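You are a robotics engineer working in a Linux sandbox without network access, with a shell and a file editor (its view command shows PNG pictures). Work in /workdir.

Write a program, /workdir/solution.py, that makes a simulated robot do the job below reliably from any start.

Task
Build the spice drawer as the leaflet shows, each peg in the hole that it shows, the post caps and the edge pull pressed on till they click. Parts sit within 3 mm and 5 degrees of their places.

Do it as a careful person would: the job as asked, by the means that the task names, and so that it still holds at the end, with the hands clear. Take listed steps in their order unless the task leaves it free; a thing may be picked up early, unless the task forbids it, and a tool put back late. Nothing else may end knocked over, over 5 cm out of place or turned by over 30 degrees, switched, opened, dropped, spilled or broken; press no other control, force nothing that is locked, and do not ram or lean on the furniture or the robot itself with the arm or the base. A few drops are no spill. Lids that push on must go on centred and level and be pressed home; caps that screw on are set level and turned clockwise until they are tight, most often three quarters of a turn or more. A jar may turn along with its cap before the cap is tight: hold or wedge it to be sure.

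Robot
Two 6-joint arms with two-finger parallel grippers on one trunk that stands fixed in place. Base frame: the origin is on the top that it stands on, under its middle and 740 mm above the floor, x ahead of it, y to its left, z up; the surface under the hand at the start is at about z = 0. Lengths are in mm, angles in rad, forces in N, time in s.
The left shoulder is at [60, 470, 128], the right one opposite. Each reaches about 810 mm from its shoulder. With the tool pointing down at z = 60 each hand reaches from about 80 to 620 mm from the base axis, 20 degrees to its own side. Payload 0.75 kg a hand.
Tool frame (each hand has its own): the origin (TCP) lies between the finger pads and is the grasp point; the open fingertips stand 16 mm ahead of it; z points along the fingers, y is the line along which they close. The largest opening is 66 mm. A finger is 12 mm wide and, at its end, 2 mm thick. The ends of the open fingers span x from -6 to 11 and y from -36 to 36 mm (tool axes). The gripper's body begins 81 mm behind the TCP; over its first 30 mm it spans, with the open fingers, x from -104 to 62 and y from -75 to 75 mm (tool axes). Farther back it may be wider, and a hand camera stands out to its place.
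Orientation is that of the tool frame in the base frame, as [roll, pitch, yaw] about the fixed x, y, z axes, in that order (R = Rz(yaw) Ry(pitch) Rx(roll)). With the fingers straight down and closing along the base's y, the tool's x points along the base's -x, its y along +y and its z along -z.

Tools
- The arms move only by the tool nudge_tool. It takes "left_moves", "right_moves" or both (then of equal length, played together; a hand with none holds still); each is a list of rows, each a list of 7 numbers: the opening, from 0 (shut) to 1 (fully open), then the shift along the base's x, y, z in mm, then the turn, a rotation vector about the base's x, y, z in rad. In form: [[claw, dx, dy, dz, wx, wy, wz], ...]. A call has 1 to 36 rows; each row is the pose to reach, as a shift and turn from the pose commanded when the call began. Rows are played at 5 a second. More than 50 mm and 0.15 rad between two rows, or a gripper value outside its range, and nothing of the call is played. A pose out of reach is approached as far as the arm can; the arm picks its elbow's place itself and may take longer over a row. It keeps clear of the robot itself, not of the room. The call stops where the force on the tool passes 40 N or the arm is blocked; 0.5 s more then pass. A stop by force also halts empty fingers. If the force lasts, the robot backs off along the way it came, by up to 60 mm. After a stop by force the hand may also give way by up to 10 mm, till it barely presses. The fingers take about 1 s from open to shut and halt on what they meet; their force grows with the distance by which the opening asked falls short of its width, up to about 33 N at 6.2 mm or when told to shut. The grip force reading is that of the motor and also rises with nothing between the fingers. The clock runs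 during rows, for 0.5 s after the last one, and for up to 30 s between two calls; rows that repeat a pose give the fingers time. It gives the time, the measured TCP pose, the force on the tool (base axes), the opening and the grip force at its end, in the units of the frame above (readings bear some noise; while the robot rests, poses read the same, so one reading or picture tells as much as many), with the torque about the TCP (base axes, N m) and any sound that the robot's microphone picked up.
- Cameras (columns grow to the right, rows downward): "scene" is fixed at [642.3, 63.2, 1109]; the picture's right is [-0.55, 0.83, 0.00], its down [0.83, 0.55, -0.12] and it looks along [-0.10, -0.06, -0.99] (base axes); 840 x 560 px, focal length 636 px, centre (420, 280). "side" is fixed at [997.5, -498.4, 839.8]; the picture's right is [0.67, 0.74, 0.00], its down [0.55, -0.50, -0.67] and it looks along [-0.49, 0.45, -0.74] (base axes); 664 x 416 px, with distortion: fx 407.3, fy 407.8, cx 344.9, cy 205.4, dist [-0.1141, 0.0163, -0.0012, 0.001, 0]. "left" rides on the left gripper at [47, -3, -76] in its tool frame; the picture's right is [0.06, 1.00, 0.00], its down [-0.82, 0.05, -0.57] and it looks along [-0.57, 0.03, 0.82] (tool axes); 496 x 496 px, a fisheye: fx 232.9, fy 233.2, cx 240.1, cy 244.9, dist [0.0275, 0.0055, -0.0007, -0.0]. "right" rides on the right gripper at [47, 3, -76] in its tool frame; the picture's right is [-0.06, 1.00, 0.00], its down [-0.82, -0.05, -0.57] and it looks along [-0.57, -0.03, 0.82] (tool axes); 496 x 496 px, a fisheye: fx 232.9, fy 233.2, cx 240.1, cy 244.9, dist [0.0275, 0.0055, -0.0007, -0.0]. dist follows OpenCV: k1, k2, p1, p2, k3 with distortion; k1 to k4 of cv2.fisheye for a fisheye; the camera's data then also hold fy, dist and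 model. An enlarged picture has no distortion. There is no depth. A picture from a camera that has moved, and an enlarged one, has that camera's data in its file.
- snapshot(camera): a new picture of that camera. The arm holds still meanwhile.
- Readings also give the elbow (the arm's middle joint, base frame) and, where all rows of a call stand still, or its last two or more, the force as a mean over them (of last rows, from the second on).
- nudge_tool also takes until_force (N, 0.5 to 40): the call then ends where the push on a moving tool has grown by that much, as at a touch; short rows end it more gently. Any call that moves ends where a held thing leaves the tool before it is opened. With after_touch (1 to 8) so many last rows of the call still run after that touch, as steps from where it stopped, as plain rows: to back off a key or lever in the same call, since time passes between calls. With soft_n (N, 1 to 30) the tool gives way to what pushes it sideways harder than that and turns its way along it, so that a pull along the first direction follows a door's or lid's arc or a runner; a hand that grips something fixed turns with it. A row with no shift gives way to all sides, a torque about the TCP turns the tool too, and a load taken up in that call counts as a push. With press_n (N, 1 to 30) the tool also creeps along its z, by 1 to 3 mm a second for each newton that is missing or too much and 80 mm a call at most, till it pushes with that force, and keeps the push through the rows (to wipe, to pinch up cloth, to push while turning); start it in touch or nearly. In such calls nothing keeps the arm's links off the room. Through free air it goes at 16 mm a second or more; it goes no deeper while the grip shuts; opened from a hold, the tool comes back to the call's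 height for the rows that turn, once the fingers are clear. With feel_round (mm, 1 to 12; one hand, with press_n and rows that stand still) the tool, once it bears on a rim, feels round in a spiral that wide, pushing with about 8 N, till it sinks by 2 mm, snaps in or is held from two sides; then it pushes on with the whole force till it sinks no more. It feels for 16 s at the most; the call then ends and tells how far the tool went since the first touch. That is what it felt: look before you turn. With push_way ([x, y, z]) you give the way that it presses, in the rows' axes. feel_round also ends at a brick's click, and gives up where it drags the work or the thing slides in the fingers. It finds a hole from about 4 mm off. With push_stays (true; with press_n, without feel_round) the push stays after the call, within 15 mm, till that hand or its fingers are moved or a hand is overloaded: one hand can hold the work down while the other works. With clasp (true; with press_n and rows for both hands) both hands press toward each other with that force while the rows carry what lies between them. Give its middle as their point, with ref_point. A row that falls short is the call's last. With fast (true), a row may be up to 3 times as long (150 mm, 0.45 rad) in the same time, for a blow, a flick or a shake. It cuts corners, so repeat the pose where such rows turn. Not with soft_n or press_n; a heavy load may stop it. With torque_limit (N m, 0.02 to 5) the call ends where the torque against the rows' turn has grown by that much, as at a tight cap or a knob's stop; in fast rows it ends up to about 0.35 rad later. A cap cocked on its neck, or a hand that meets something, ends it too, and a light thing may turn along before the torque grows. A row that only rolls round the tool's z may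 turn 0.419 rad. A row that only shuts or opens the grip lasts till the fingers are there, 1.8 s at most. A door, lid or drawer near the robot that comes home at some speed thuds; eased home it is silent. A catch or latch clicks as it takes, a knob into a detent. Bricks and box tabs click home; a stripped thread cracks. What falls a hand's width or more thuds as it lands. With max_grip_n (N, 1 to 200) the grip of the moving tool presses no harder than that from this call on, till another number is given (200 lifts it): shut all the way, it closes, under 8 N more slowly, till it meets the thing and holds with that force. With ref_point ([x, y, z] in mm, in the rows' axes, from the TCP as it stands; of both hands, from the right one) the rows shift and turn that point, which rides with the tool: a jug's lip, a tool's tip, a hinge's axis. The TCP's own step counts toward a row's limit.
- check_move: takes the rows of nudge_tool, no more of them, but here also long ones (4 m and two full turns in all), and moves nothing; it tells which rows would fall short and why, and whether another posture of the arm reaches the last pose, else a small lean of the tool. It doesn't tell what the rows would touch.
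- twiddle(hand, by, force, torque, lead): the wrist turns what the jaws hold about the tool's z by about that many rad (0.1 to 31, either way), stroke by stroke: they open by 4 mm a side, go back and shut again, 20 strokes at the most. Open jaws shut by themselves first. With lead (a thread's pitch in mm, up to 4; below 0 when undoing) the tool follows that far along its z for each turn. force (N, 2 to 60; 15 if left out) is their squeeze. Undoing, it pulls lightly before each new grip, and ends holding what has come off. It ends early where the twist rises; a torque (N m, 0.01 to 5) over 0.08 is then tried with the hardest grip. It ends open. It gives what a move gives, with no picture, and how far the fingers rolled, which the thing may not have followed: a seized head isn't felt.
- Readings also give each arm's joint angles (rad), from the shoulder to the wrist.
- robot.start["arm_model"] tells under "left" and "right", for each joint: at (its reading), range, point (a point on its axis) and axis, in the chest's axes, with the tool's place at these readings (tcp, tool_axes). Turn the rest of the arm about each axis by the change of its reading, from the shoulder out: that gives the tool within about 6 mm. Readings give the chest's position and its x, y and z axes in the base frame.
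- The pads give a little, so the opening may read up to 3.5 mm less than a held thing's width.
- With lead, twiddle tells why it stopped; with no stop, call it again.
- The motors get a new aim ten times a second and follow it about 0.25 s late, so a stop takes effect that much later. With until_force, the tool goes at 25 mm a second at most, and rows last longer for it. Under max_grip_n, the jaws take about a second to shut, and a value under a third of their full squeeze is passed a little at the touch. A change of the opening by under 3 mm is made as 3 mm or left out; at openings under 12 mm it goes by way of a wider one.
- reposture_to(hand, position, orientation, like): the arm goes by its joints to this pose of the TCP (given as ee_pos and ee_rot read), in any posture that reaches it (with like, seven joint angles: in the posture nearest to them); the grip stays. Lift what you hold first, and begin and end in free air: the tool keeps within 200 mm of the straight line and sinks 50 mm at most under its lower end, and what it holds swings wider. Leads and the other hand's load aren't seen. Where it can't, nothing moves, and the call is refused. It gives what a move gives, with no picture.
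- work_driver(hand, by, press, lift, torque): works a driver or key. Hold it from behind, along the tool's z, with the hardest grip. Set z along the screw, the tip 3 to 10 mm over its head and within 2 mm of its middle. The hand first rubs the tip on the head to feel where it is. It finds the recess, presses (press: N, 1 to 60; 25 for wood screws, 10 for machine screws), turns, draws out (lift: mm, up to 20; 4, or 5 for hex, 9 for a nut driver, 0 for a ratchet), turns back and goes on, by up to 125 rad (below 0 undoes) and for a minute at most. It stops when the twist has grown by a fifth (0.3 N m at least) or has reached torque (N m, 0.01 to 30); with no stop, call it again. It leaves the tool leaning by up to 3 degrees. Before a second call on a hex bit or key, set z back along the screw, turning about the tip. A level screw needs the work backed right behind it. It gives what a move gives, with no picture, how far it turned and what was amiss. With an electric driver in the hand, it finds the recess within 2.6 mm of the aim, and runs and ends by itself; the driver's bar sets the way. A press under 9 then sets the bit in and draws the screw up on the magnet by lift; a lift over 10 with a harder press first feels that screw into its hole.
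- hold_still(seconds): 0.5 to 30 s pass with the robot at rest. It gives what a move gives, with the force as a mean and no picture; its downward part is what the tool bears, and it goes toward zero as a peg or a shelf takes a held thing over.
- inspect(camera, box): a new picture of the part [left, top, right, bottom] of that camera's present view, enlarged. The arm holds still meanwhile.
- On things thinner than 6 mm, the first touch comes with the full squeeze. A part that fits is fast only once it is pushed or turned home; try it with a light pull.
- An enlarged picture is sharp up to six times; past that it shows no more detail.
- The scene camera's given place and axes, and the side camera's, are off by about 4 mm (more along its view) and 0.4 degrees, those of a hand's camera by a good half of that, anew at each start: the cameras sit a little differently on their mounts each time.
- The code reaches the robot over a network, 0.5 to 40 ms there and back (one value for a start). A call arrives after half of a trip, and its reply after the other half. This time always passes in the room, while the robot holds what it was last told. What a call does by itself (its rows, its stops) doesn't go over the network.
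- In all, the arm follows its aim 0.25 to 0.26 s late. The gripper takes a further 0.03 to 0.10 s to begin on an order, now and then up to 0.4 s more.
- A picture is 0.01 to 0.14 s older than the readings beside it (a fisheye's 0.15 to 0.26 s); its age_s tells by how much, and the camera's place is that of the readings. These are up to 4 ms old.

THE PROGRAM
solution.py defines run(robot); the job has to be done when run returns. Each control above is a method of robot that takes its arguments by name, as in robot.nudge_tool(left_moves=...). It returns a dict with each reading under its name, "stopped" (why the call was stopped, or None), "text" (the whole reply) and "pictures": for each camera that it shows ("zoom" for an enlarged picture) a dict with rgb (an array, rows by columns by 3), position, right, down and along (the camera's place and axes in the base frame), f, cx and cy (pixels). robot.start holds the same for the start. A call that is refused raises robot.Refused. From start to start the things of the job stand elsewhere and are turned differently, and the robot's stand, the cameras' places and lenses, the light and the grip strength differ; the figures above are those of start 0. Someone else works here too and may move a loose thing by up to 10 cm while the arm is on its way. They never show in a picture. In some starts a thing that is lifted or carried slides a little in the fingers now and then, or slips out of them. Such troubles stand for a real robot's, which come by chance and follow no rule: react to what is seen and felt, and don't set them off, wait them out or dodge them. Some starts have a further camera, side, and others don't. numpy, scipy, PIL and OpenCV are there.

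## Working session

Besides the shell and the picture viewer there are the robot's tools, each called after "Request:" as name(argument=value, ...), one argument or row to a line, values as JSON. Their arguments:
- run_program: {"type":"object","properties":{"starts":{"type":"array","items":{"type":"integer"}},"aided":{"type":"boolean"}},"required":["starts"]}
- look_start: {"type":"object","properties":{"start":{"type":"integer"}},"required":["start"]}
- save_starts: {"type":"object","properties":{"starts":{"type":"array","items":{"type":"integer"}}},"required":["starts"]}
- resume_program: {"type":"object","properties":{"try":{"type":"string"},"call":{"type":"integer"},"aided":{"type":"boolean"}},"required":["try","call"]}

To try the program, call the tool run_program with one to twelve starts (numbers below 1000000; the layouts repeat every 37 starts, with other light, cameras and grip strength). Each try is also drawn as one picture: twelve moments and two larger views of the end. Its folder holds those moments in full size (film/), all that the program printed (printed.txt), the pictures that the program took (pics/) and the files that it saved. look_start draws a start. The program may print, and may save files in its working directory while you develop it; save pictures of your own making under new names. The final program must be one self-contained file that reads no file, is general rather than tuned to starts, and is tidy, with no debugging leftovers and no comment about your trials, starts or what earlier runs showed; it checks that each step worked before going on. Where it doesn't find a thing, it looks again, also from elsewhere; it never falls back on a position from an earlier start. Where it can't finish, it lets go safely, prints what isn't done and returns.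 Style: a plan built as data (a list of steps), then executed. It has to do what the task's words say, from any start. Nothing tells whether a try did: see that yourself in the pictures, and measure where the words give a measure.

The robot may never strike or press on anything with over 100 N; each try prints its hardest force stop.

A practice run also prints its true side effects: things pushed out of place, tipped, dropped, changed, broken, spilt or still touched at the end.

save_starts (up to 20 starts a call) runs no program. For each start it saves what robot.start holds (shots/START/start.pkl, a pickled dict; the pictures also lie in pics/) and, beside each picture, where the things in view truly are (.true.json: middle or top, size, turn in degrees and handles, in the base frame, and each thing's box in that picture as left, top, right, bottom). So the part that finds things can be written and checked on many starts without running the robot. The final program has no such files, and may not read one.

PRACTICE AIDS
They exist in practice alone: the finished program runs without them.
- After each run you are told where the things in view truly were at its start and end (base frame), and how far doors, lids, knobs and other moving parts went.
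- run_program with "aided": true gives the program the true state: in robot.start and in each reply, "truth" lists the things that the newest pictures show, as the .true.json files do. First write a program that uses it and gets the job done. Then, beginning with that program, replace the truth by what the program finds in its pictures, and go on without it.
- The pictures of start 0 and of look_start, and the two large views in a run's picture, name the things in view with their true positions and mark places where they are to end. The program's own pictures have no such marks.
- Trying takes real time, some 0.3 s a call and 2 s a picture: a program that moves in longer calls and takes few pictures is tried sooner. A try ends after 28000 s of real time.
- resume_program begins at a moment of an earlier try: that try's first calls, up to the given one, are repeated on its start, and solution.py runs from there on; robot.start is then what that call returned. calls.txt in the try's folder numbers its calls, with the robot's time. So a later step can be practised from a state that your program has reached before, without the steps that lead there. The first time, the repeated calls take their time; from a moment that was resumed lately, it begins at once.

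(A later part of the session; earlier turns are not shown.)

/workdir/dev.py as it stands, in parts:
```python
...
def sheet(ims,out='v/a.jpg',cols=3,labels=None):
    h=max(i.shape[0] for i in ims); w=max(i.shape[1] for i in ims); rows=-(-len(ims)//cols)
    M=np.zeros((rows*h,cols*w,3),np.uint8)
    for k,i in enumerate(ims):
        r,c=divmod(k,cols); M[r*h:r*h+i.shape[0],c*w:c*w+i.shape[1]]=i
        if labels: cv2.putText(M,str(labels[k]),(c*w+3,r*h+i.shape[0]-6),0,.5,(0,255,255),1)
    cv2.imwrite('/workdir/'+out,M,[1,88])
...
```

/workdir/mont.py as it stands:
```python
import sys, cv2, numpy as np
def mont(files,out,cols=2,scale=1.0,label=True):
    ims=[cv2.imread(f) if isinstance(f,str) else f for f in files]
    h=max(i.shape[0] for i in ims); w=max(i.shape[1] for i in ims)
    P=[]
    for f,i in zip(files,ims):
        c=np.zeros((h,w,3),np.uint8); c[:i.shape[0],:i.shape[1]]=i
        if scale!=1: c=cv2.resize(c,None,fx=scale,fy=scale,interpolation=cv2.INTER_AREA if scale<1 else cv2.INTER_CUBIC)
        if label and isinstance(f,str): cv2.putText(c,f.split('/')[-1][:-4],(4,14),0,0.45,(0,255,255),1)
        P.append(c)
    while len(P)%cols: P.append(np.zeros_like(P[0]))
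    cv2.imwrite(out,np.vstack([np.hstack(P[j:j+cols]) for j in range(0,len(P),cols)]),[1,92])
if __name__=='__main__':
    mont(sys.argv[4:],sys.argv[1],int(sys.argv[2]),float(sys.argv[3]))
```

```bash
cd /workdir; cat src/work.py src/devhooks.py exp/run.py exp/run2.py bd.sh rp.py dev.py
```

```text
# ---------------------------------------------------------------- fitting the parts

SINK = 6.0


@dataclass
class Step:
    """One part to fit: its place on the drawer bottom, the heights over it at which it may catch, and how it goes in.
    It is let go drop mm over its place; a part with a crown is then pressed there till it clicks."""
    kind: Kind
    place: np.ndarray
    how: object
    ledges: tuple
    drop: float = 0.0
    crown: tuple = None

    @property
    def rise(self):
        return self.ledges[0] + 14 - self.drop


class Fitting:
    """An arm with a part, over the place where the part belongs. Offsets are poses of the part in the frame of that place."""

    def __init__(self, cell, arm, step):
        self.cell, self.arm, self.step, self.part = cell, arm, step, arm.load
        places = step.place @ step.kind.turns
        tools = shifted(cell.board.T @ places, UP * step.drop) @ inv(self.part.local)
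        cost = access_cost(arm.hand, tools, arm.load_width, step.rise, RELEASE_SPREAD, cell.obstacles())
        self.place = places[np.argmin(np.minimum(cost, 50 + np.minimum(reach_cost(arm.hand, tools, 0), 50)))]
        cell.travel_near(arm, [self.tool(at(0, 0, step.ledges[0] + extra)) for extra in (45, 32, 20, 14)])

    @property
    def goal(self):
        return self.cell.board.T @ self.place

    @property
    def offset(self):
        return inv(self.goal) @ self.part.T

    def tool(self, offset):
        return self.goal @ offset @ inv(self.part.local)

    def where(self, point):
        """How far a point of the part is from where it belongs."""
        return apply(self.offset, point) - point

    def look(self, nose, search=SLID):
        points = np.vstack([around(apply(T, nose), 22) for T in (self.part.T, self.goal @ at(0, 0, self.step.ledges[0]))])
        look_at_load(self.cell, self.arm, [self.cell.board] + [t for t in self.cell.things if t.fitted], None, points, search)
        state(self, 'look', nose)  #dev

    def bear(self, offsets, point, force=None, speed=2.0):
        """Goes through the offsets, pressing down at a point of the part: lightly, unless a force is given."""
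        point = apply(self.part.local, point)
        if not self.arm.bear([self.tool(o) for o in offsets], SINK * self.arm.stiffness(point) if force is None else force, point, speed):
            raise Trouble(f"the {self.part.kind.name} met with too much force")
        check_hold(self.arm)

    def rub(self, nose, offset, strokes):
        """Sets the nose down as in offset, and runs through the strokes till it sinks in."""
        ledge = (apply(offset, nose) - nose)[2]
        for stroke in [[SAME]] + strokes:
            self.bear([move @ offset for move in stroke], nose)
            state(self, 'rub', nose)  #dev
            if self.where(nose)[2] < ledge - SINK / 2:
                return
        raise Trouble(f"the {self.part.kind.name} didn't find its way in")

    def let_go(self):
        arm, part = self.arm, self.part
        arm.relax()
        part.put(self.goal, self.cell.board)
        arm.load, part.fitted = None, True
        arm.grip(arm.load_width + RELEASE_SPREAD, rows=2)
        arm.go(arm.T @ at(0, 0, -STAND_OFF), speed=7)


def state(job, tag, nose=(0, 0, 0)):  #dev
    log('  ', tag, job.where(nose), 'tilt', vec(job.offset)[3:], 'F', np.array(job.arm.reading('wrist_force')), 'call', CALLS[0])  #dev


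def push_in(job):
    """Pegs, posts and caps: lowers the part on to its seat, and rubs it round till it sinks in."""
    arm, ledge = job.arm, job.step.ledges[0]
    nose = np.array([0, 0, -ledge])
    arm.go(job.tool(at(0, 0, ledge + 14)), speed=8)
    job.look(nose)
    arm.go(job.tool(at(0, 0, ledge + 3)), speed=3)
    state(job, 'near', nose)  #dev
    ring = np.exp(1j * np.linspace(0, 2 * np.pi, 13))
    job.rub(nose, at(0, 0, ledge), [[at(radius * p.real, radius * p.imag) for p in ring] + [SAME] for radius in (1.5, 3, 4.5, 6, 8)])
    seat = at(*job.where(nose)[:2])
    job.bear([seat], nose, 6.0)
    state(job, 'home', nose)  #dev


def slide_in(job):
    """Panels and the pull: at each ledge, works first one end in and then the other, and lowers the part home."""
    arm, ledges = job.arm, job.step.ledges
    first, second = sorted(job.part.kind.noses, key=lambda nose: -unit(apply(inv(arm.camera) @ job.part.T, nose))[2])
    along = unit(first - second)
    across = np.cross(UP, along)

    def slanted(height, other_height, shift):
        return shifted(turned_about(SAME, first, across * (other_height - height) / norm(first - second)), UP * height + along * shift)

    def sweeps(nose, pivot, shifts):
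        def move(aside, shift):
            swung = turned_about(SAME, pivot, np.cross(nose - pivot, across) * aside / norm(nose - pivot) ** 2)
            return shifted(swung if nose is second else pose(across * aside), along * shift)
        return [[move(side * width, shift), move(0, shift)] for width, shift in zip((2.5, 4, 6, 8, 9), shifts) for side in (1, -1)]

    arm.go(job.tool(slanted(ledges[0] + 12, ledges[0] + 22, -2)), speed=8)
    job.look(first)
    for ledge in ledges:
        job.bear([slanted(ledge + 3, ledge + 13, -2)], first, 0.0, speed=3)
        state(job, 'near', first)  #dev
        job.rub(first, slanted(ledge, ledge + 10, -2), sweeps(first, second, (0, 0, -1, 1, -2)))
        job.bear([slanted(ledge - 6, ledge + 4, -2), slanted(ledge - 6, ledge + 3, 2.5)], first, 0.0)
        job.look(first)  #dev
        state(job, 'near2', second)  #dev
        job.rub(second, slanted(ledge - 6, ledge, 2.5), sweeps(second, first, (0, 0, 1.5, -1.5, 3)))
        job.bear([slanted(ledge - 9, ledge - 8, 1)], first, 0.0)
        job.look(first)  #dev
    middle = apply(inv(job.part.local), (0, 0, 0))
    job.bear([at(0, 0, job.step.drop)], middle, 0.0 if job.step.drop else 4.0, speed=4)
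    state(job, 'home', first)  #dev
    job.look(first)  #dev


def press(cell, step, part):
    """Presses a part down at its crown with shut fingers, harder and harder, till it clicks."""
    crown = apply(part.T, step.crown)
    heading, pitch, roll = (a.ravel() for a in np.meshgrid(np.arange(-180, 180, 15) * DEG, np.arange(0, 1.25, 0.1), (0, np.pi)))
    tools = tool_pose(np.zeros(3), heading, pitch) @ rot_z(roll)
    tips = np.c_[-5 * np.sign(tools[:, 2, 0]) * (pitch > 0), 0 * pitch, 16 + 0 * pitch]
    tools = shifted(tools, crown - np.einsum("nij,nj->ni", tools[:, :3, :3], tips))
    costs = {hand: access_cost(hand, shifted(tools, UP * 12), 0, 20, 0, cell.obstacles()) + 2 * pitch ** 2 + roll / 10 for hand in SIDE}
    hand = min(SIDE, key=lambda h: costs[h].min())
    arm, T, tip = cell.arms[hand], tools[costs[hand].argmin()], tips[costs[hand].argmin()]
    log(' press', hand, costs[hand].min(), pitch[costs[hand].argmin()], roll[costs[hand].argmin()])  #dev
    cell.park(cell.arms[OTHER[hand]])
    arm.grip(0)
    cell.travel_near(arm, [shifted(T, UP * height) for height in (45, 30, 20)])
    bodies = cell.from_hand(arm, {part: (2, 2, 3, 3, 3, 3)}, [cell.board] + [t for t in cell.things if t.fitted], around(crown, 30))
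    cell.believe(bodies, [], arm)
    arm.go(shifted(T, UP * 10), speed=6)
    for force in (5, 10, 15, 20, 25, 30, 35):
        ran = arm.bear([T], force, tip)
        log('   press', force, ran, apply(inv(part.T) @ arm.T, tip) - step.crown, np.array(arm.reading('wrist_force')), 'click' in arm.said)  #dev
        if "click" in arm.said or not ran:
            break
    arm.relax()
    arm.go(shifted(T, UP * 30), speed=6)
    cell.from_hand(arm, {part: (2, 2, 3, 3, 3, 3)}, [cell.board] + [t for t in cell.things if t.fitted], around(crown, 30))  #dev
    cell.park(arm)


def best_stance(cell, done, ahead):
    """The pose, near its present one, in which the drawer leaves the steps ahead best within reach."""
    start = cell.board.T
    poses = np.array([pose((x, y, 0)) @ start @ rot_z(degrees * DEG) for x in (0, -10, -20, -30) for y in range(-24, 25, 12) for degrees in range(-24, 25, 3)])
    others = Blocks.joined([t.kind.shape.blocks.at(t.T) for t in cell.things if t is not cell.board and not t.fitted])
    room = np.min([BOTTOM.blocks.at(np.array([blend(start, T, s) for T in poses])).clearance(others) for s in (0.5, 1)], 0)
    cost = 2 * ramp(room, 10, 4) + 100 * (room < 3) + np.array([gap(start, T)[0] / 40 + gap(start, T)[1] for T in poses])
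    built = [BOTTOM.blocks] + [step.kind.shape.blocks.at(step.place) for step in done]
    for step in ahead:
        G, width, weakness = step.kind.grips
        tools = (shifted(step.place, UP * step.drop) @ step.kind.turns[:, None] @ G).reshape(-1, 4, 4)
        width, weakness = np.tile(width, len(step.kind.turns)), np.tile(weakness + step.kind.blindness(), len(step.kind.turns))
        some = cell.random.permutation(np.flatnonzero((tools[:, 2, 2] < 0) & (weakness < 4)))[:500]
        grips = Grips("", tools[some], width[some], weakness[some] + tightness(tools[some], width[some], RELEASE_SPREAD, Blocks.joined(built))).sample(120)
        least = np.min([(reach_cost(hand, poses[:, None] @ grips.G, step.rise) + grips.cost).min(1) for hand in SIDE], 0)
        cost += np.minimum(least, 10) ** 2 / 4
        built.append(step.kind.shape.blocks.at(step.place))
        log('  stance', step.kind.name, len(grips.G), least[2 * 17 + 8], least.min(), least[cost.argmin()])  #dev
    log('  stance', vec(inv(start) @ poses[cost.argmin()]), cost.min(), room[cost.argmin()])  #dev
    return poses[cost.argmin()]


def turn_drawer(cell, goal):
    """Takes the drawer bottom by a post in each hand and slides it to a new pose."""
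    board, holds = cell.board, {}
    posts = [t for t in cell.things if t.kind is POST_KIND and t.fitted]
    for hand, arm in cell.arms.items():
        choices = []
        for post in [p for p in posts if p.local[1, 3] * SIDE[hand] > 0]:
            grips = grips_at(hand, POST_KIND, post.T, 0, PICK_SPREAD, cell.obstacles(post))[0]
            grips.cost += reach_cost(hand, goal @ post.local @ grips.G, 0)
            choices.append((grips[grips.cost.argmin()], post))
        grip, post = min(choices, key=lambda choice: choice[0].cost)
        log(' hold', hand, post.local[:3, 3], grip.cost)  #dev
        reach_for(cell, post, grip)
        arm.grip(0, rows=2)
        arm.stand()
        holds[arm] = inv(board.T) @ arm.T
    meant, aim = board.T, goal
    for _ in range(3):
        way = np.array([blend(meant, aim, s) for s in np.linspace(0, 1, int(gap(meant, aim)[1] / DEG) + 6)[1:]] + [aim])
        in_step({arm: arm.joints_for(way @ hold) for arm, hold in holds.items()})
        middle = np.mean([arm.T[:3, 3] - apply(aim, hold[:3, 3]) for arm, hold in holds.items()], 0) * (1, 1, 0)
        spans = [np.subtract(*[arm.T[:3, 3] for arm in holds]), np.subtract(*[apply(aim, hold[:3, 3]) for hold in holds.values()])]
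        board.put(shifted(aim @ rot_z(np.cross(unit(spans[1]), unit(spans[0]))[2]), middle))
        log('  turned', vec(inv(goal) @ board.T))  #dev
        if gap(board.T, goal)[0] < 4 and gap(board.T, goal)[1] < 1.5 * DEG:
            break
        meant, aim = aim, aim @ inv(board.T) @ goal
    for arm in holds:
        arm.relax()
    for arm in holds:
        arm.grip(22 + PICK_SPREAD, rows=2)
        arm.go(arm.T @ at(0, 0, -STAND_OFF - 15), speed=8)
    cell.park()
    cell.believe(cell.from_above({board: ON_A_TOP}, search=offset_grid((8, 1), (8, 1), 0, 0, 0, (4, 0.5))), [board])
    log('  turned', vec(inv(goal) @ board.T))  #dev


def plan(holes):
    corners = [at(-108, 128, 0, 180), at(-108, -128, 0, -90), at(108, 128, 0, 90), at(108, -128, 0, 0)]
    return ([Step(PEG_KIND, at(x, y), push_in, (12,)) for x, y in holes]
            + [Step(POST_KIND, corner, push_in, (14,)) for corner in corners]
            + [Step(RIBBED_KIND, at(0, -128), slide_in, (80,)),
               Step(PLAIN_KIND, at(0, 128), slide_in, (80,)),
               Step(FRONT_KIND, at(108, 0, 0, 90), slide_in, (80,)),
               Step(BACK_KIND, at(-108, 0, 0, -90), slide_in, (80,)),
               Step(LONG_KIND, at(-2.5, 0, 0, 180), slide_in, (70, 52), drop=10)]
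            + [Step(SHORT_KIND, at(x, -64, 0, 90), slide_in, (70, 53), drop=10) for x in (-35, 35)]
            + [Step(CAP_KIND, shifted(corner, UP * POST_HEIGHT), push_in, (8,), crown=(0, 0, 4)) for corner in corners]
            + [Step(PULL_KIND, at(108, 0, NOTCH_HEIGHT), slide_in, (11.5,), crown=(0, 0, 2.5))])

import pickle, os, time, traceback
np.set_printoptions(precision=1, suppress=True, linewidth=220)
LOG=open(os.environ.get('DEVLOG','log.txt'),'w'); T0=time.time(); CALLS=[0]; SHOT=[0]; PICDIR=os.environ.get('DEVPIC','seen'); os.makedirs(PICDIR,exist_ok=True)
def log(*a): print(*a,file=LOG,flush=True)
def vec(T): d=as_vector(T); return np.r_[d[:3],d[3:]/DEG]
def called(name,arguments,reply):
    CALLS[0]+=1
    extra=[l[:260] for l in reply['text'].split('\n') if l.strip() and not l.startswith(('left_','right_','time','chest','Picture','picture'))]
    if name not in('snapshot','inspect') and (reply.get('stopped') or any(k in reply['text'] for k in('ound','click','thud'))): log('   !',CALLS[0],name,extra)
def overlay(sight,view,scale=1):
    im=np.ascontiguousarray((255*(view.rgb[...,::-1]/255.)**.7).astype(np.uint8))
    if scale!=1: im=cv2.resize(im,None,fx=scale,fy=scale,interpolation=cv2.INTER_CUBIC)
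    for b in sight.bodies:
        if not b.used: continue
        P,D=sight.outline(b,view,6/scale)
        if not len(P): continue
        _,uv,n=sight.normals(b,view,P,D); pl,st=sight.steps(view,uv,n,3)
        for p,o in zip(uv,((st>FAINT*1.5)&(np.abs(pl)<1.3)).any(1)):
            q=np.round((p+.5)*scale-.5).astype(int); im[q[1]:q[1]+2,q[0]:q[0]+2]=(0,255,0) if o else (255,0,255)
    return im
def shown(tag,sight,bodies,free):
    SHOT[0]+=1; ims=[overlay(sight,v,1 if v.width>600 else 1.3) for v in sight.views]
    cv2.imwrite('%s/%03d.jpg'%(PICDIR,SHOT[0]),np.hstack(ims),[1,85])
    txt=[]
    for t,b in bodies.items():
        if isinstance(t,Arm):
            if b.sigma is not None: txt.append('cam %s'%vec(inv(t.camera)@b.T))
        elif b.used and t is None: txt.append('%.2f/%d %s'%(b.score,b.count,vec(b.T)))
        elif b.used and b.count:
            s='%s %.2f/%d'%(t.kind.name.split()[0],b.score,b.count)
            if t not in free and t.kind is not BOTTOM_KIND and (b.score>.4 or b.count<40): continue
            if t in free:
                before=inv(t.holder.camera_in_tool)@t.local if b.riding else t.T; s+=' %s'%vec(inv(before@b.pivot)@b.T@b.pivot)
            txt.append(s)
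    log('  #%d'%SHOT[0],tag,*txt)
KINDS={k.name:k for k in list(globals().values()) if isinstance(k,Kind)}
ARM_KEYS='mount error sightings bias aim meant aim_known trim push lead claw load_width'.split()
def snapshot_state(cell):
    def ref(h): return None if h is None else h.hand if isinstance(h,Arm) else cell.things.index(h)
    return dict(things=[(t.kind.name,t.local,ref(t.holder),t.fitted) for t in cell.things],board=ref(cell.board),scene=cell.scene,wood=cell.wood,calls=CALLS[0],
        now={k:v for k,v in cell.link.now.items() if k not in('pictures','text','arm_model','truth')},
        lenses={k:dict(v.__dict__,cache={},rgb=None) for k,v in cell.link.lenses.items()},
        arms={h:dict({k:getattr(a,k) for k in ARM_KEYS},load=ref(a.load)) for h,a in cell.arms.items()})
def checkpoint(cell,tag,**extra):
    pickle.dump(dict(snapshot_state(cell),extra=extra),open('cp_%s.pkl'%tag,'wb'))
    log('== checkpoint',tag,'call',CALLS[0],'robot time',cell.link.now['time'],'real %.0f'%(time.time()-T0),'cpu %.0f'%time.process_time())
def dump(cell,arm,views,free,used,searches):
    if os.environ.get('DEVLOG'): return
    import hashlib; ix=cell.things.index
    pickle.dump(dict(snapshot_state(cell),hand=arm.hand,views=[dict(v.__dict__,cache={},rgb=hashlib.md5(np.ascontiguousarray(v.rgb).tobytes()).hexdigest()) for v in views],
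        free={ix(t):s for t,s in free.items()},used=[ix(t) for t in used],searches=[(ix(t),np.abs(o).max(0)) for t,o in searches]),open('%s/%03d.pkl'%(PICDIR,SHOT[0]+1),'wb'))
def restore(robot,path):
    d=pickle.load(open(path,'rb')); cell=Cell.__new__(Cell); L=cell.link=Link.__new__(Link); L.robot=robot; L.now=dict(robot.start if robot else d['now']); L.lenses={}
    for k,v in d['lenses'].items(): L.lenses[k]=View.__new__(View); L.lenses[k].__dict__.update(v)
    cell.arms={h:Arm(L,h) for h in SIDE}; cell.scene,cell.wood,cell.random=d['scene'],d['wood'],np.random.default_rng(0); CALLS[0]=d['calls']
    cell.things=[Thing(KINDS[k],T) for k,T,_,_ in d['things']]
    def ref(h): return None if h is None else cell.arms[h] if isinstance(h,str) else cell.things[h]
    for t,(_,_,h,f) in zip(cell.things,d['things']): t.holder,t.fitted=ref(h),f
    for h,a in cell.arms.items(): a.__dict__.update(d['arms'][h]); a.load=ref(a.load)
    cell.board=ref(d['board']); return cell,d.get('extra',d)
MISSES=[]
def missed(arm,miss):
    d=(jacobian(arm.hand,arm.meant)@miss)[:3]; MISSES.append((arm.hand,arm.load.kind.name if arm.load else '',arm.meant,miss,arm.trim,d))
    if norm(d)>3.5: log('   miss',arm.hand[0],d,(miss*1e3).round())

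def run(robot):
    try:
        if RESUME: cell,extra=restore(robot,RESUME); holes,first=extra['holes'],extra['next']
        else:
            cell=Cell(robot); holes=take_stock(cell); first=0; checkpoint(cell,'00',holes=holes,next=0)
        steps=plan(holes); order=steps[:8]+[None]+steps[8:]
        for i,step in list(enumerate(order))[first:LAST]:
            if step is None: turn_drawer(cell,best_stance(cell,steps[:8],steps[8:]))
            else:
                log('STEP',i,step.kind.name,step.place[:2,3])
                arm=fetch(cell,step); job=Fitting(cell,arm,step)
                step.how(job); job.let_go()
                cell.from_hand(arm,{job.part:(2,2,3,2,2,3)},[cell.board]+[t for t in cell.things if t.fitted],around(apply(arm.T,(0,0,45)),40))
                if step.crown: press(cell,step,job.part)
                cell.park(arm)
                b=cell.from_above({cell.board:ON_A_TOP}); cell.believe(b,[cell.board])
            checkpoint(cell,'%02d'%(i+1),holes=holes,next=i+1)
    except Exception: log(traceback.format_exc())
    pickle.dump(MISSES,open('misses.pkl','wb'))

def run(robot):
    try:
        if RESUME: cell,extra=restore(robot,RESUME); holes,first=extra['holes'],extra['next']
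        else:
            cell=Cell(robot); holes=take_stock(cell); first=0; checkpoint(cell,'00',holes=holes,next=0)
        steps=plan(holes); order=steps[:8]+[None]+[steps[i] for i in (10,19,15,18)]
        for i,step in list(enumerate(order))[first:LAST]:
            if step is None: turn_drawer(cell,best_stance(cell,steps[:8],steps[8:]))
            else:
                log('STEP',i,step.kind.name,step.place[:2,3])
                arm=fetch(cell,step); job=Fitting(cell,arm,step)
                step.how(job); job.let_go()
                cell.from_hand(arm,{job.part:(2,2,3,2,2,3)},[cell.board]+[t for t in cell.things if t.fitted],around(apply(arm.T,(0,0,45)),40))
                if step.crown: press(cell,step,job.part)
                cell.park(arm)
                b=cell.from_above({cell.board:ON_A_TOP}); cell.believe(b,[cell.board])
            checkpoint(cell,'%02d'%(i+1),holes=holes,next=i+1)
    except Exception: log(traceback.format_exc())
    pickle.dump(MISSES,open('misses.pkl','wb'))
#!/bin/bash
# dev build: bd.sh RUNFILE [RESUME_PKL] [LAST]
cd /workdir; { cat src/{geo,cam,shapes,fit,find,kinds,plan,arm,cell,survey,carry,work,devhooks}.py; echo "RESUME='$2'; LAST=${3:-99}"; cat exp/$1.py; } > solution.py; python3 -m py_compile solution.py
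"""offline replay of from_hand dumps"""
import os,sys,glob,hashlib,pickle,json
os.environ['DEVLOG']='/tmp/devlog.txt'; os.environ['DEVPIC']='/tmp/seen'
for _f in 'geo cam shapes fit find kinds plan arm cell survey carry work devhooks'.split():
    exec(compile(open(f'/workdir/src/{_f}.py').read(),f'/workdir/src/{_f}.py','exec'))
np.set_printoptions(precision=1, suppress=True, linewidth=200)
def pic_index(run):
    f=run+'/index.pkl'
    if not os.path.exists(f):
        pickle.dump({hashlib.md5(np.ascontiguousarray(cv2.imread(p)[...,::-1]).tobytes()).hexdigest():p for p in glob.glob(run+'/pics/*.png')},open(f,'wb'))
    return pickle.load(open(f,'rb'))
def case(run,n):
    run=glob.glob('/workdir/runs/%s*'%run)[0] if not os.path.isdir(run) else run
    cell,d=restore(None,'%s/seen/%03d.pkl'%(run,n)); ix=pic_index(run); views=[]
    for v in d['views']:
        w=View.__new__(View); w.__dict__.update(v); w.rgb=np.ascontiguousarray(cv2.imread(ix[v['rgb']])[...,::-1]); views.append(w)
    T=cell.things
    return cell,cell.arms[d['hand']],views,{T[i]:s for i,s in d['free'].items()},[T[i] for i in d['used']],[(T[i],o) for i,o in d['searches']]
def cases(run): return sorted(int(os.path.basename(p)[:3]) for p in glob.glob('/workdir/runs/%s*/seen/*.pkl'%run))
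def residuals(sight,body,view,reach=4):
    """edge points (body frame), outward-signed misses in mm, ok mask"""
    P,D=sight.outline(body,view,3); X,uv,n=sight.normals(body,view,P,D); pl,st=sight.steps(view,uv,n,reach)
    G=np.stack([((view.project(X+0.05*e)-uv)*n).sum(1)/0.05 for e in np.eye(3)],1)@sight.in_camera(body)[:3,:3]
    return P,D,G,pl,st
import os, json, pickle, glob, sys
for _f in ['geo','cam','shapes','fit','find','kinds','plan']:
    if os.path.exists(f'/workdir/src/{_f}.py'): exec(compile(open(f'/workdir/src/{_f}.py').read(),f'/workdir/src/{_f}.py','exec'))
from mont import mont
np.set_printoptions(precision=2, suppress=True, linewidth=170)
def loadpic(f):
    p=json.load(open(f[:-4]+'.json')); p['rgb']=cv2.imread(f)[...,::-1].copy(); return p
def bgr(x): return np.ascontiguousarray(x[...,::-1])
def grid_plan(view,cam,frame,x0,x1,y0,y1,z,res,step=10):
    xs=np.arange(x0,x1,res); ys=np.arange(y0,y1,res)
    im=bgr(plan_view(view,cam,frame,xs,ys,z)[0])
    for x in np.arange(np.ceil(x0/step)*step,x1,step):
        r=int(round((x-x0)/res)); im[r,::4]=(255,255,0); cv2.putText(im,'%d'%x,(0,r),0,.35,(0,0,255),1)
    for y in np.arange(np.ceil(y0/step)*step,y1,step):
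        c=int(round((y-y0)/res)); im[::4,c]=(255,255,0); cv2.putText(im,'%d'%y,(c,10),0,.35,(0,0,255),1)
    return im
def overlay(sight,view,scale=1,dots=True):
    im=bgr(view.rgb)
    if scale!=1: im=cv2.resize(im,None,fx=scale,fy=scale,interpolation=cv2.INTER_CUBIC)
    for b in sight.bodies:
        if not b.used: continue
        P,D=sight.outline(b,view,5/scale)
        if not len(P): continue
        _,uv,n=sight.normals(b,view,P,D); pl,st=sight.steps(view,uv,n,3)
        ok=((st>FAINT*1.5)&(np.abs(pl)<1.3)).any(1)
        for p,o in zip(uv,ok):
            q=np.round((p+.5)*scale-.5).astype(int)
            if 0<=q[0]<im.shape[1] and 0<=q[1]<im.shape[0]: im[q[1],q[0]:q[0]+2]=im[q[1]:q[1]+2,q[0]][:1]=(0,255,0) if o else (255,0,255)
    return im
def mkview(d):
    v=View.__new__(View); v.__dict__.update(d); v.cache={}; return v
def load(run=None):
    run=run or sorted(glob.glob('/workdir/runs/*/data.pkl'))[-1][:-9]
    if not os.path.isdir(run): run=glob.glob(f'/workdir/runs/{run}_*')[0]
    S=pickle.load(open(run+'/data.pkl','rb'))
    for s in S:
        if 'view' in s: s['view']=mkview(s['view'])
    return S
def sheet(ims,out='v/a.jpg',cols=3,labels=None):
    h=max(i.shape[0] for i in ims); w=max(i.shape[1] for i in ims); rows=-(-len(ims)//cols)
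    M=np.zeros((rows*h,cols*w,3),np.uint8)
    for k,i in enumerate(ims):
        r,c=divmod(k,cols); M[r*h:r*h+i.shape[0],c*w:c*w+i.shape[1]]=i
        if labels: cv2.putText(M,str(labels[k]),(c*w+3,r*h+i.shape[0]-6),0,.5,(0,255,255),1)
    cv2.imwrite('/workdir/'+out,M,[1,88])
def bright(im,g=.6): return (255*(im/255.)**g).astype(np.uint8)
def fit_params(make,p0,sights,iters=3,sig=1.0,reach=4):
    """make(p)->Shape; sights: list of (Sight, body). Coordinate-free Gauss-Newton over shape params by score sampling."""
    p=np.array(p0,float)
    def score(p,ref=False):
        sh=make(*p); tot=0
        for S,b in sights:
            b.shape=sh
            if ref: S.refine((reach,2))
            for v in S.views:
                P,D=S.outline(b,v,2.0)
                if len(P):
                    pl,st=S.steps(v,*S.normals(b,v,P,D)[1:],3)
                    tot+=(np.clip(st/.1,0,1)*np.exp(-(pl/1.2)**2)).max(1).mean()
        return tot
    for it in range(iters):
        score(p,True)
        for k in range(len(p)):
            ds=np.arange(-10,11)*sig/10/(1+it); sc=[score(p+np.eye(len(p))[k]*d) for d in ds]
            p[k]+=ds[np.argmax(np.convolve(sc,[.25,.5,.25],'same'))]
        print(p,score(p,True))
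    return p
def truth(s):
    D=[]
    for f in glob.glob(f'/workdir/shots/{s}/pics/*.true.json'):
        for t in json.load(open(f))['things']:
            if not any(t['name']==u['name'] and t['centre']==u['centre'] for u in D): D.append(t)
    return D
SURVEY=[0,1,3,4,8,13,20,21,23,29,35,36]
class Fake:
    """Scene pictures of a survey run; enlargements are cut from its tiles."""
    def __init__(s,start,run='018'):
        d=f'/workdir/runs/{run}_start{start}/pics/'; s.p=loadpic(sorted(glob.glob(d+'*_scene.png'))[-1])
        t=[cv2.imread(f)[...,::-1] for f in sorted(glob.glob(d+'*_zoom.png'))]
        s.big=np.vstack([np.hstack(t[4*i:4*i+4]) for i in range(4)]); s.k=s.big.shape[1]/s.p['rgb'].shape[1]
        s.hands={h:loadpic(sorted(glob.glob(d+f'*_{h}.png'))[-1]) for h in ('left','right')}
    def picture(s,camera,box=None):
        if camera!='scene': return View(s.hands[camera])
        if box is None: return View(s.p)
        l,t,r,b=[int(round(x)) for x in box]; h,w=s.p['rgb'].shape[:2]; z=w/(r-l); m=s.k/z
        M=np.array([[m,0,l*s.k+.5*m-.5],[0,m,t*s.k+.5*m-.5]])
        src=cv2.GaussianBlur(s.big,(0,0),.4*m) if m>1.2 else s.big
        rgb=cv2.warpAffine(src,M,(w,h),flags=cv2.INTER_CUBIC|cv2.WARP_INVERSE_MAP)
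        return View(dict(s.p,rgb=rgb,f=s.p['f']*z,cx=(s.p['cx']-l)*z,cy=(s.p['cy']-t)*z))
```

```bash
cd /workdir; ls runs/027_start2 | head -30; sed -n '/checkpoint 08/,$p' runs/027_start2/log.txt | cut -c1-260 | head -90
```

```text
calls.txt
cp_00.pkl
cp_01.pkl
cp_02.pkl
cp_03.pkl
cp_04.pkl
cp_05.pkl
cp_06.pkl
cp_07.pkl
cp_08.pkl
cp_09.pkl
film
film.png
log.txt
misses.pkl
pics
printed.txt
seen
solution.py
== checkpoint 08 call 266 robot time 464.1 real 491 cpu 31
  stance ribbed side panel 115 0.13540962136023013 0.06423611111111112 0.13540962136023013
  stance plain side panel 115 0.17444444444444446 0.1465944444444444 0.17444444444444446
  stance oak front panel 115 inf 0.6300023965432072 1.1237857206225668
  stance back panel 115 0.33951388888888884 0.33951388888888884 0.33951388888888884
  stance long divider 111 1.5439783785907406 0.869324786242653 1.3032008528793764
  stance short divider 116 0.013611111111111112 0.013611111111111112 0.013611111111111112
  stance short divider 116 2.3327340561732717 0.013611111111111112 0.05361111111111111
  stance cap 118 1.526768290707561 1.3982513077018084 1.6551094923144105
  stance cap 117 1.5641193783870293 1.4191932164268648 1.4560995751755057
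  stance cap 117 1.6475837000866287 1.4665846997642829 2.5477370186321586
  stance cap 118 1.924782283749018 1.4443222858882925 1.4667540730662663
  stance edge pull 114 inf 1.5378651889526171 1.8877857229646087
  stance [-31.8 -21.6  -0.1  -0.    0.  -24. ] 6.425428270710128 10.0
 hold left [-108.  128.    0.] 0.0005289999999999987
  #62 hand left drawer 0.88/270 post 0.93/255 [ 0.3 -0.4 -1.2 -0.1 -0.3  0.2] cam [-0.2 -0.7  0.7 -0.1 -0.1 -0.2]
  #63 hand left drawer 0.85/252 post 0.88/289 [ 0.5 -0.3 -0.7 -0.2  0.1  0.4] cam [-0.1 -0.3 -0.7 -0.  -0.  -0.1]
 hold right [-108. -128.    0.] 0.0005289999999999987
  #64 hand right drawer 0.92/221 post 0.91/246 [-0.7 -0.4 -0.9 -0.2 -0.1 -0.4] cam [-0.8  1.2 -0.2  0.2  0.1  0.2]
  #65 hand right drawer 0.93/220 post 0.88/285 [-0.4 -0.7 -0.8 -0.6 -0.5 -0.1] cam [-0.3 -0.5  0.1 -0.1  0.   0.1]
  turned [ 3.4 -1.3  0.  -0.   0.   2. ]
  turned [-1.2  1.8  0.  -0.   0.  -1.2]
   ! 289 nudge_tool ["left joints allow a turn about the tool's z of: [3.491, -2.618]", 'heard: thud, thud, thud, thud']
  #66 above drawer 0.14/565 [ 6.3 -0.6 -0.   0.  -0.   3.7]
  turned [ 5.1  1.  -0.   0.  -0.   2.5]
== checkpoint 09 call 297 robot time 518.9 real 606 cpu 36
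STEP 9 oak front panel [108.   0.]
 route 2.8 [ 376.8 -336.9    9.2] [('r', array([-51.7,   0. ,  65.3]), 'h0 p0.65 r1')]
  #67 hand right drawer 0.24/33 oak 0.90/470 [ 1.1 -0.5  0.3 -0.1 -0.2  0.1] cam [ 1.1 -3.2  0.6  1.2 -0.2 -0. ]
  ribs oak front panel [  6.4 -15.8]
  #68 hand right drawer 0.25/35 oak 0.87/489 [ 1.3 -0.9  0.4 -0.8 -0.7 -0. ] cam [ 0.6 -1.6 -0.2 -0.1 -0.1 -0. ]
  closed r 15.5 off [ 0.6 -0.6  0.  -0.2  0.1 -0.3] F 30.6
   miss r [1.5 0.3 7.4] [  0. -15.  10.  -1. -21.   0.]
  #69 hand right drawer 0.20/101 oak 0.85/390 [-2.   0.1 -1.2 -0.1 -0.2 -0.1] post 0.29/103 peg 0.19/42 peg 0.11/51 peg 0.37/46 peg 0.05/42 cam [-2.3  2.4  1.2 -1.7 -1.1 -1.2]
   look [-4.9  3.1 93.8] tilt [ 0.8 -1.1  1.2] F [ 7.2  4.5 -0.5] call 312
   near [ 3.  -1.1 85.7] tilt [-0.4 -2.9 -0.4] F [ 1.   0.  -2.4] call 313
   ! 314 nudge_tool ["right joints allow a turn about the tool's z of: [0.873, -5.061]", 'heard: thud']
   rub [ 2.2  2.1 80.8] tilt [ 0.1 -2.7  0. ] F [ 0.2 -0.8 -1.9] call 314
   rub [ 1.   2.5 75.1] tilt [ 0.5 -2.1 -0.3] F [ 3.4  2.3 -3.3] call 315
  #70 hand right drawer 0.18/107 oak 0.86/387 [ 0.  -0.   0.  -0.2  0.2 -0.1] post 0.34/92 peg 0.20/42 peg 0.24/54 peg 0.28/49 peg 0.12/42 cam [-2.9  3.2  1.2 -2.3 -2.2 -0. ]
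   look [-9.9 10.5 76.1] tilt [ 2.1 -0.5 -0. ] F [ 6.1  3.9 -1.6] call 318
   near2 [-9.9 10.4 78. ] tilt [ 2.1 -0.5 -0. ] F [ 6.1  3.9 -1.6] call 318
   rub [-3.7  1.5 78.1] tilt [ 0.4 -1.3  0. ] F [-4.6 -2.3 -2.1] call 319
   rub [-2.8  1.1 76.6] tilt [ 0.1 -1.4  0.1] F [-1.9 -1.2 -1.7] call 320
  #71 hand right drawer 0.19/114 oak 0.88/387 [-0.  -0.  -0.   0.2 -0.   0.1] post 0.28/85 peg 0.23/41 peg 0.32/55 peg 0.06/49 cam [-2.3  2.2  0.6 -1.8 -1.8 -0.4]
   look [-6.4  6.2 74.8] tilt [1.8 0.8 0.5] F [-4.8 -2.8 -3.1] call 323
   home [ 6.6 -0.7 10.2] tilt [-0.2 -1.5 -0.5] F [-0.2 -0.9  7.7] call 324
  #72 hand right drawer 0.27/193 oak 0.31/352 [-1.4  0.6 -4.   0.6 -8.6 -1. ] post 0.21/270 post 0.36/114 post 0.17/88 peg 0.33/82 peg 0.27/121 peg 0.39/109 peg 0.30/132 cam [-0.3 -0.4  0.3  2.6 -0.4  0. ]
Traceback (most recent call last):
  File "solution.py", line 2040, in run
    step.how(job); job.let_go()
    ~~~~~~~~^^^^^
  File "solution.py", line 1860, in slide_in
    job.look(first)  #dev
    ~~~~~~~~^^^^^^^
  File "solution.py", line 1781, in look
    look_at_load(self.cell, self.arm, [self.cell.board] + [t for t in self.cell.things if t.fitted], None, points, search)
    ~~~~~~~~~~~~^^^^^^^^^^^^^^^^^^^^^^^^^^^^^^^^^^^^^^^^^^^^^^^^^^^^^^^^^^^^^^^^^^^^^^^^^^^^^^^^^^^^^^^^^^^^^^^^^^^^^^^^^^
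  File "solution.py", line 1678, in look_at_load
    raise Trouble(f"the {part.kind.name} can't be made out in the fingers")
<run_path>.Trouble: the oak front panel can't be made out in the fingers
```

```bash
cd /workdir; sed -n '275,298p' runs/027_start2/calls.txt | cut -c1-250; cat runs/027_start2/printed.txt | head -40 | cut -c1-250
```

```text
275 477.1 s nudge_tool
276 478.6 s nudge_tool
277 479.6 s nudge_tool
278 485.2 s nudge_tool
279 485.2 s snapshot
280 485.2 s inspect
281 487.2 s nudge_tool
282 487.2 s snapshot
283 487.3 s inspect
284 488.8 s nudge_tool
285 490.3 s nudge_tool
286 491.7 s nudge_tool
287 498.2 s nudge_tool
288 500.2 s nudge_tool
289 501.3 s nudge_tool
290 502.4 s nudge_tool
291 503.6 s nudge_tool
292 505.9 s nudge_tool
293 507.3 s nudge_tool
294 509.6 s nudge_tool
295 514.0 s nudge_tool
296 518.9 s nudge_tool
297 518.9 s inspect
298 520.4 s nudge_tool
```

View /workdir/runs/027_start2/film.png

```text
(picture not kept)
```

```bash
cd /workdir; cp solution.py /tmp/solution_dev_backup.py; cat > solution.py <<'E'
import numpy as np, cv2
def run(robot):
    L=open('log.txt','w')
    def show(r): print({k:v for k,v in r.items() if k not in('pictures','text','arm_model','truth')}, [l for l in r['text'].split('\n') if 'heard' in l],file=L,flush=True)
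    show(robot.start)
    def pics():
        for c in('scene','left','right'): robot.snapshot(camera=c)
    pics()
    for i in range(3):
        show(robot.hold_still(seconds=0.5)); pics()
E
```

```text
(no output)
```

Request:
resume_program(
  try="027_start2",
  call=288,
)

```text
start 2: the program ran to its end; ended at 504 s after 15 calls; force stops 0; side effects: dr peg2 on the floor; dr post0 is still touched; dr post2 is still touched; picture: runs/028_start2/film.png
truly, at the start (base frame, mm): drawer bottom middle [504.0, 0.0, 11.0], turned 94.0 degrees; corner post middle [410.0, 194.0, 52.0], turned 90.0 degrees; corner post middle [410.0, 248.0, 52.0], turned 90.0 degrees; corner post middle [410.0, 302.0, 52.0], turned 90.0 degrees; corner post middle [410.0, 356.0, 52.0], turned 90.0 degrees; jar peg middle [666.0, 59.0, 34.0], turned -40.0 degrees; jar peg middle [480.0, 248.0, 41.0], turned 90.0 degrees; jar peg middle [480.0, 302.0, 41.0], turned 90.0 degrees; jar peg middle [258.0, 272.0, 34.0], turned -9.0 degrees; short divider middle [625.0, -410.0, 36.0], turned 90.0 degrees; short divider middle [625.0, -260.0, 36.0], turned 90.0 degrees; long divider middle [572.0, -335.0, 36.0], turned 90.0 degrees; plain side panel middle [525.0, -335.0, 44.0], turned 90.0 degrees; ribbed side panel middle [477.0, -335.0, 44.0], turned 90.0 degrees; back panel middle [427.0, -335.0, 44.0], turned 90.0 degrees; oak front panel middle [372.0, -335.0, 44.0], turned 90.0 degrees
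truly, at the end (base frame, mm): drawer bottom middle [472.0, -19.0, 15.0], turned 68.0 degrees; corner post middle [417.0, 140.0, 55.0], turned -112.0 degrees; corner post middle [525.0, -178.0, 62.0], turned 68.0 degrees; corner post middle [323.0, -98.0, 55.0], turned -22.0 degrees; corner post middle [618.0, 60.0, 62.0], turned 158.0 degrees; jar peg middle [549.0, -2.0, 34.0], turned -53.0 degrees; jar peg middle [309.0, 62.0, 9.0], turned 167.0 degrees; jar peg middle [1188.0, -334.0, -731.0], turned -128.0 degrees; jar peg middle [441.0, 105.0, 32.0], turned 70.0 degrees; short divider middle [625.0, -410.0, 36.0], turned 90.0 degrees; short divider middle [625.0, -260.0, 36.0], turned 90.0 degrees; long divider middle [572.0, -335.0, 36.0], turned 90.0 degrees; plain side panel middle [525.0, -335.0, 44.0], turned 90.0 degrees; ribbed side panel middle [477.0, -335.0, 44.0], turned 90.0 degrees; back panel middle [427.0, -335.0, 44.0], turned 90.0 degrees; oak front panel middle [372.0, -335.0, 44.0], turned 90.0 degrees
```

```bash
cd /workdir; cat runs/028_start2/log.txt | cut -c1-900; ls runs/028_start2/pics; ./py - <<'E'
from dev import *
fs=sorted(glob.glob('runs/028_start2/pics/*.png'))
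ims=[cv2.resize(cv2.imread(f),None,fx=.8,fy=.8) if 'scene' not in f else cv2.imread(f)[100:500,230:630] for f in fs[-12:-6]]
sheet(ims,cols=3,labels=[os.path.basename(f) for f in fs[-12:-6]])
E
```

```text
{'stopped': None, 'time': 500.2, 'left_ee_pos': [417.2, 143.1, 58.3], 'left_ee_rot': [3.133, -0.035, 2.838], 'left_wrist_force': [0.4, -1.9, 0.5], 'left_torque': [-0.05, 0.01, 0.07], 'left_width': 21.0, 'left_grasp_force': 30.9, 'left_joint angles': [0.738, 0.546, 0.0, 1.349, 0.009, 1.283, 0.431], 'left_elbow': [213.1, 330.9, 353.1], 'right_ee_pos': [326.3, -102.0, 57.4], 'right_ee_rot': [-3.108, -0.03, -1.847], 'right_wrist_force': [-0.2, -2.1, 3.5], 'right_torque': [-0.19, -0.03, 0.07], 'right_width': 21.0, 'right_grasp_force': 30.7, 'right_joint angles': [0.963, 0.44, 0.0, 1.532, -0.045, 1.189, -0.316], 'right_elbow': [164.1, -321.0, 374.1], "left joints allow a turn about the tool's z of": [3.491, -2.618], "right joints allow a turn about the tool's z of": [3.316, -2.618], 'chest position': [-0.1, 0.1, 127.9], 'chest axes': [[1.0, 0.0, 0.0], [0.0, 1.0, 0.0], [0.0, 0.0, 1.0]]} []
{'stopped': None, 'time': 501.3, 'left_ee_pos': [417.9, 144.4, 58.2], 'left_ee_rot': [3.131, -0.033, 2.84], 'left_wrist_force': [0.5, -0.5, -0.2], 'left_mean force': [1.4, -1.93, -0.26], 'left_torque': [-0.05, -0.02, 0.03], 'left_width': 21.0, 'left_grasp_force': 30.4, 'left_joint angles': [0.737, 0.546, 0.0, 1.349, 0.005, 1.283, 0.431], 'left_elbow': [213.1, 330.9, 353.1], 'right_ee_pos': [325.7, -100.4, 57.1], 'right_ee_rot': [-3.107, -0.026, -1.845], 'right_wrist_force': [0.4, -1.0, 1.0], 'right_mean force': [-0.13, -2.13, 2.1], 'right_torque': [0.0, -0.01, 0.05], 'right_width': 21.0, 'right_grasp_force': 31.5, 'right_joint angles': [0.965, 0.442, 0.0, 1.531, -0.045, 1.183, -0.314], 'right_elbow':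 [163.0, -320.1, 374.0], 'chest position': [-0.1, 0.1, 127.9], 'chest axes': [[1.0, 0.0, 0.0], [0.0, 1.0, 0.0], [0.0, 0.0, 1.0]], 'heard': 'thud, thud, thud'} ['heard: thud, thud, thud']
{'stopped': None, 'time': 502.5, 'left_ee_pos': [418.1, 144.8, 58.3], 'left_ee_rot': [3.131, -0.033, 2.84], 'left_wrist_force': [1.6, -1.5, 0.3], 'left_mean force': [1.75, -1.59, -0.05], 'left_torque': [-0.03, 0.02, 0.01], 'left_width': 21.0, 'left_grasp_force': 31.3, 'left_joint angles': [0.735, 0.546, 0.0, 1.349, 0.005, 1.283, 0.431], 'left_elbow': [213.0, 331.1, 354.0], 'right_ee_pos': [324.9, -99.4, 57.0], 'right_ee_rot': [-3.106, -0.024, -1.843], 'right_wrist_force': [-1.0, -2.9, 4.0], 'right_mean force': [-0.19, -1.59, 1.28], 'right_torque': [-0.08, -0.02, 0.07], 'right_width': 21.0, 'right_grasp_force': 30.8, 'right_joint angles': [0.967, 0.442, 0.0, 1.531, -0.044, 1.183, -0.314], 'right_elbow': [163.0, -320.1, 374.0], 'chest position': [-0.1, 0.1, 127.9], 'chest axes': [[1.0, 0.0, 0.0], [0.0, 1.0, 0.0], [0.0, 0.0, 1.0]]} []
{'stopped': None, 'time': 503.6, 'left_ee_pos': [418.2, 144.9, 58.3], 'left_ee_rot': [3.131, -0.033, 2.84], 'left_wrist_force': [2.0, -1.0, -0.4], 'left_mean force': [1.56, -1.39, -0.35], 'left_torque': [-0.05, -0.03, 0.05], 'left_width': 21.0, 'left_grasp_force': 30.7, 'left_joint angles': [0.735, 0.546, 0.0, 1.349, 0.005, 1.283, 0.431], 'left_elbow': [213.0, 331.1, 354.0], 'right_ee_pos': [324.6, -99.2, 57.0], 'right_ee_rot': [-3.108, -0.025, -1.843], 'right_wrist_force': [0.6, -1.5, -0.5], 'right_mean force': [-0.52, -0.89, 1.04], 'right_torque': [-0.06, 0.05, 0.03], 'right_width': 21.0, 'right_grasp_force': 30.9, 'right_joint angles': [0.969, 0.442, 0.0, 1.531, -0.044, 1.183, -0.314], 'right_elbow': [163.0, -320.1, 374.0], 'chest position': [-0.1, 0.1, 127.9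], 'chest axes': [[1.0, 0.0, 0.0], [0.0, 1.0, 0.0], [0.0, 0.0, 1.0]]} []
330_scene.json
330_scene.png
331_left.json
331_left.png
332_right.json
332_right.png
334_scene.json
334_scene.png
335_left.json
335_left.png
336_right.json
336_right.png
338_scene.json
338_scene.png
339_left.json
339_left.png
340_right.json
340_right.png
342_scene.json
342_scene.png
343_left.json
343_left.png
344_right.json
344_right.png
```

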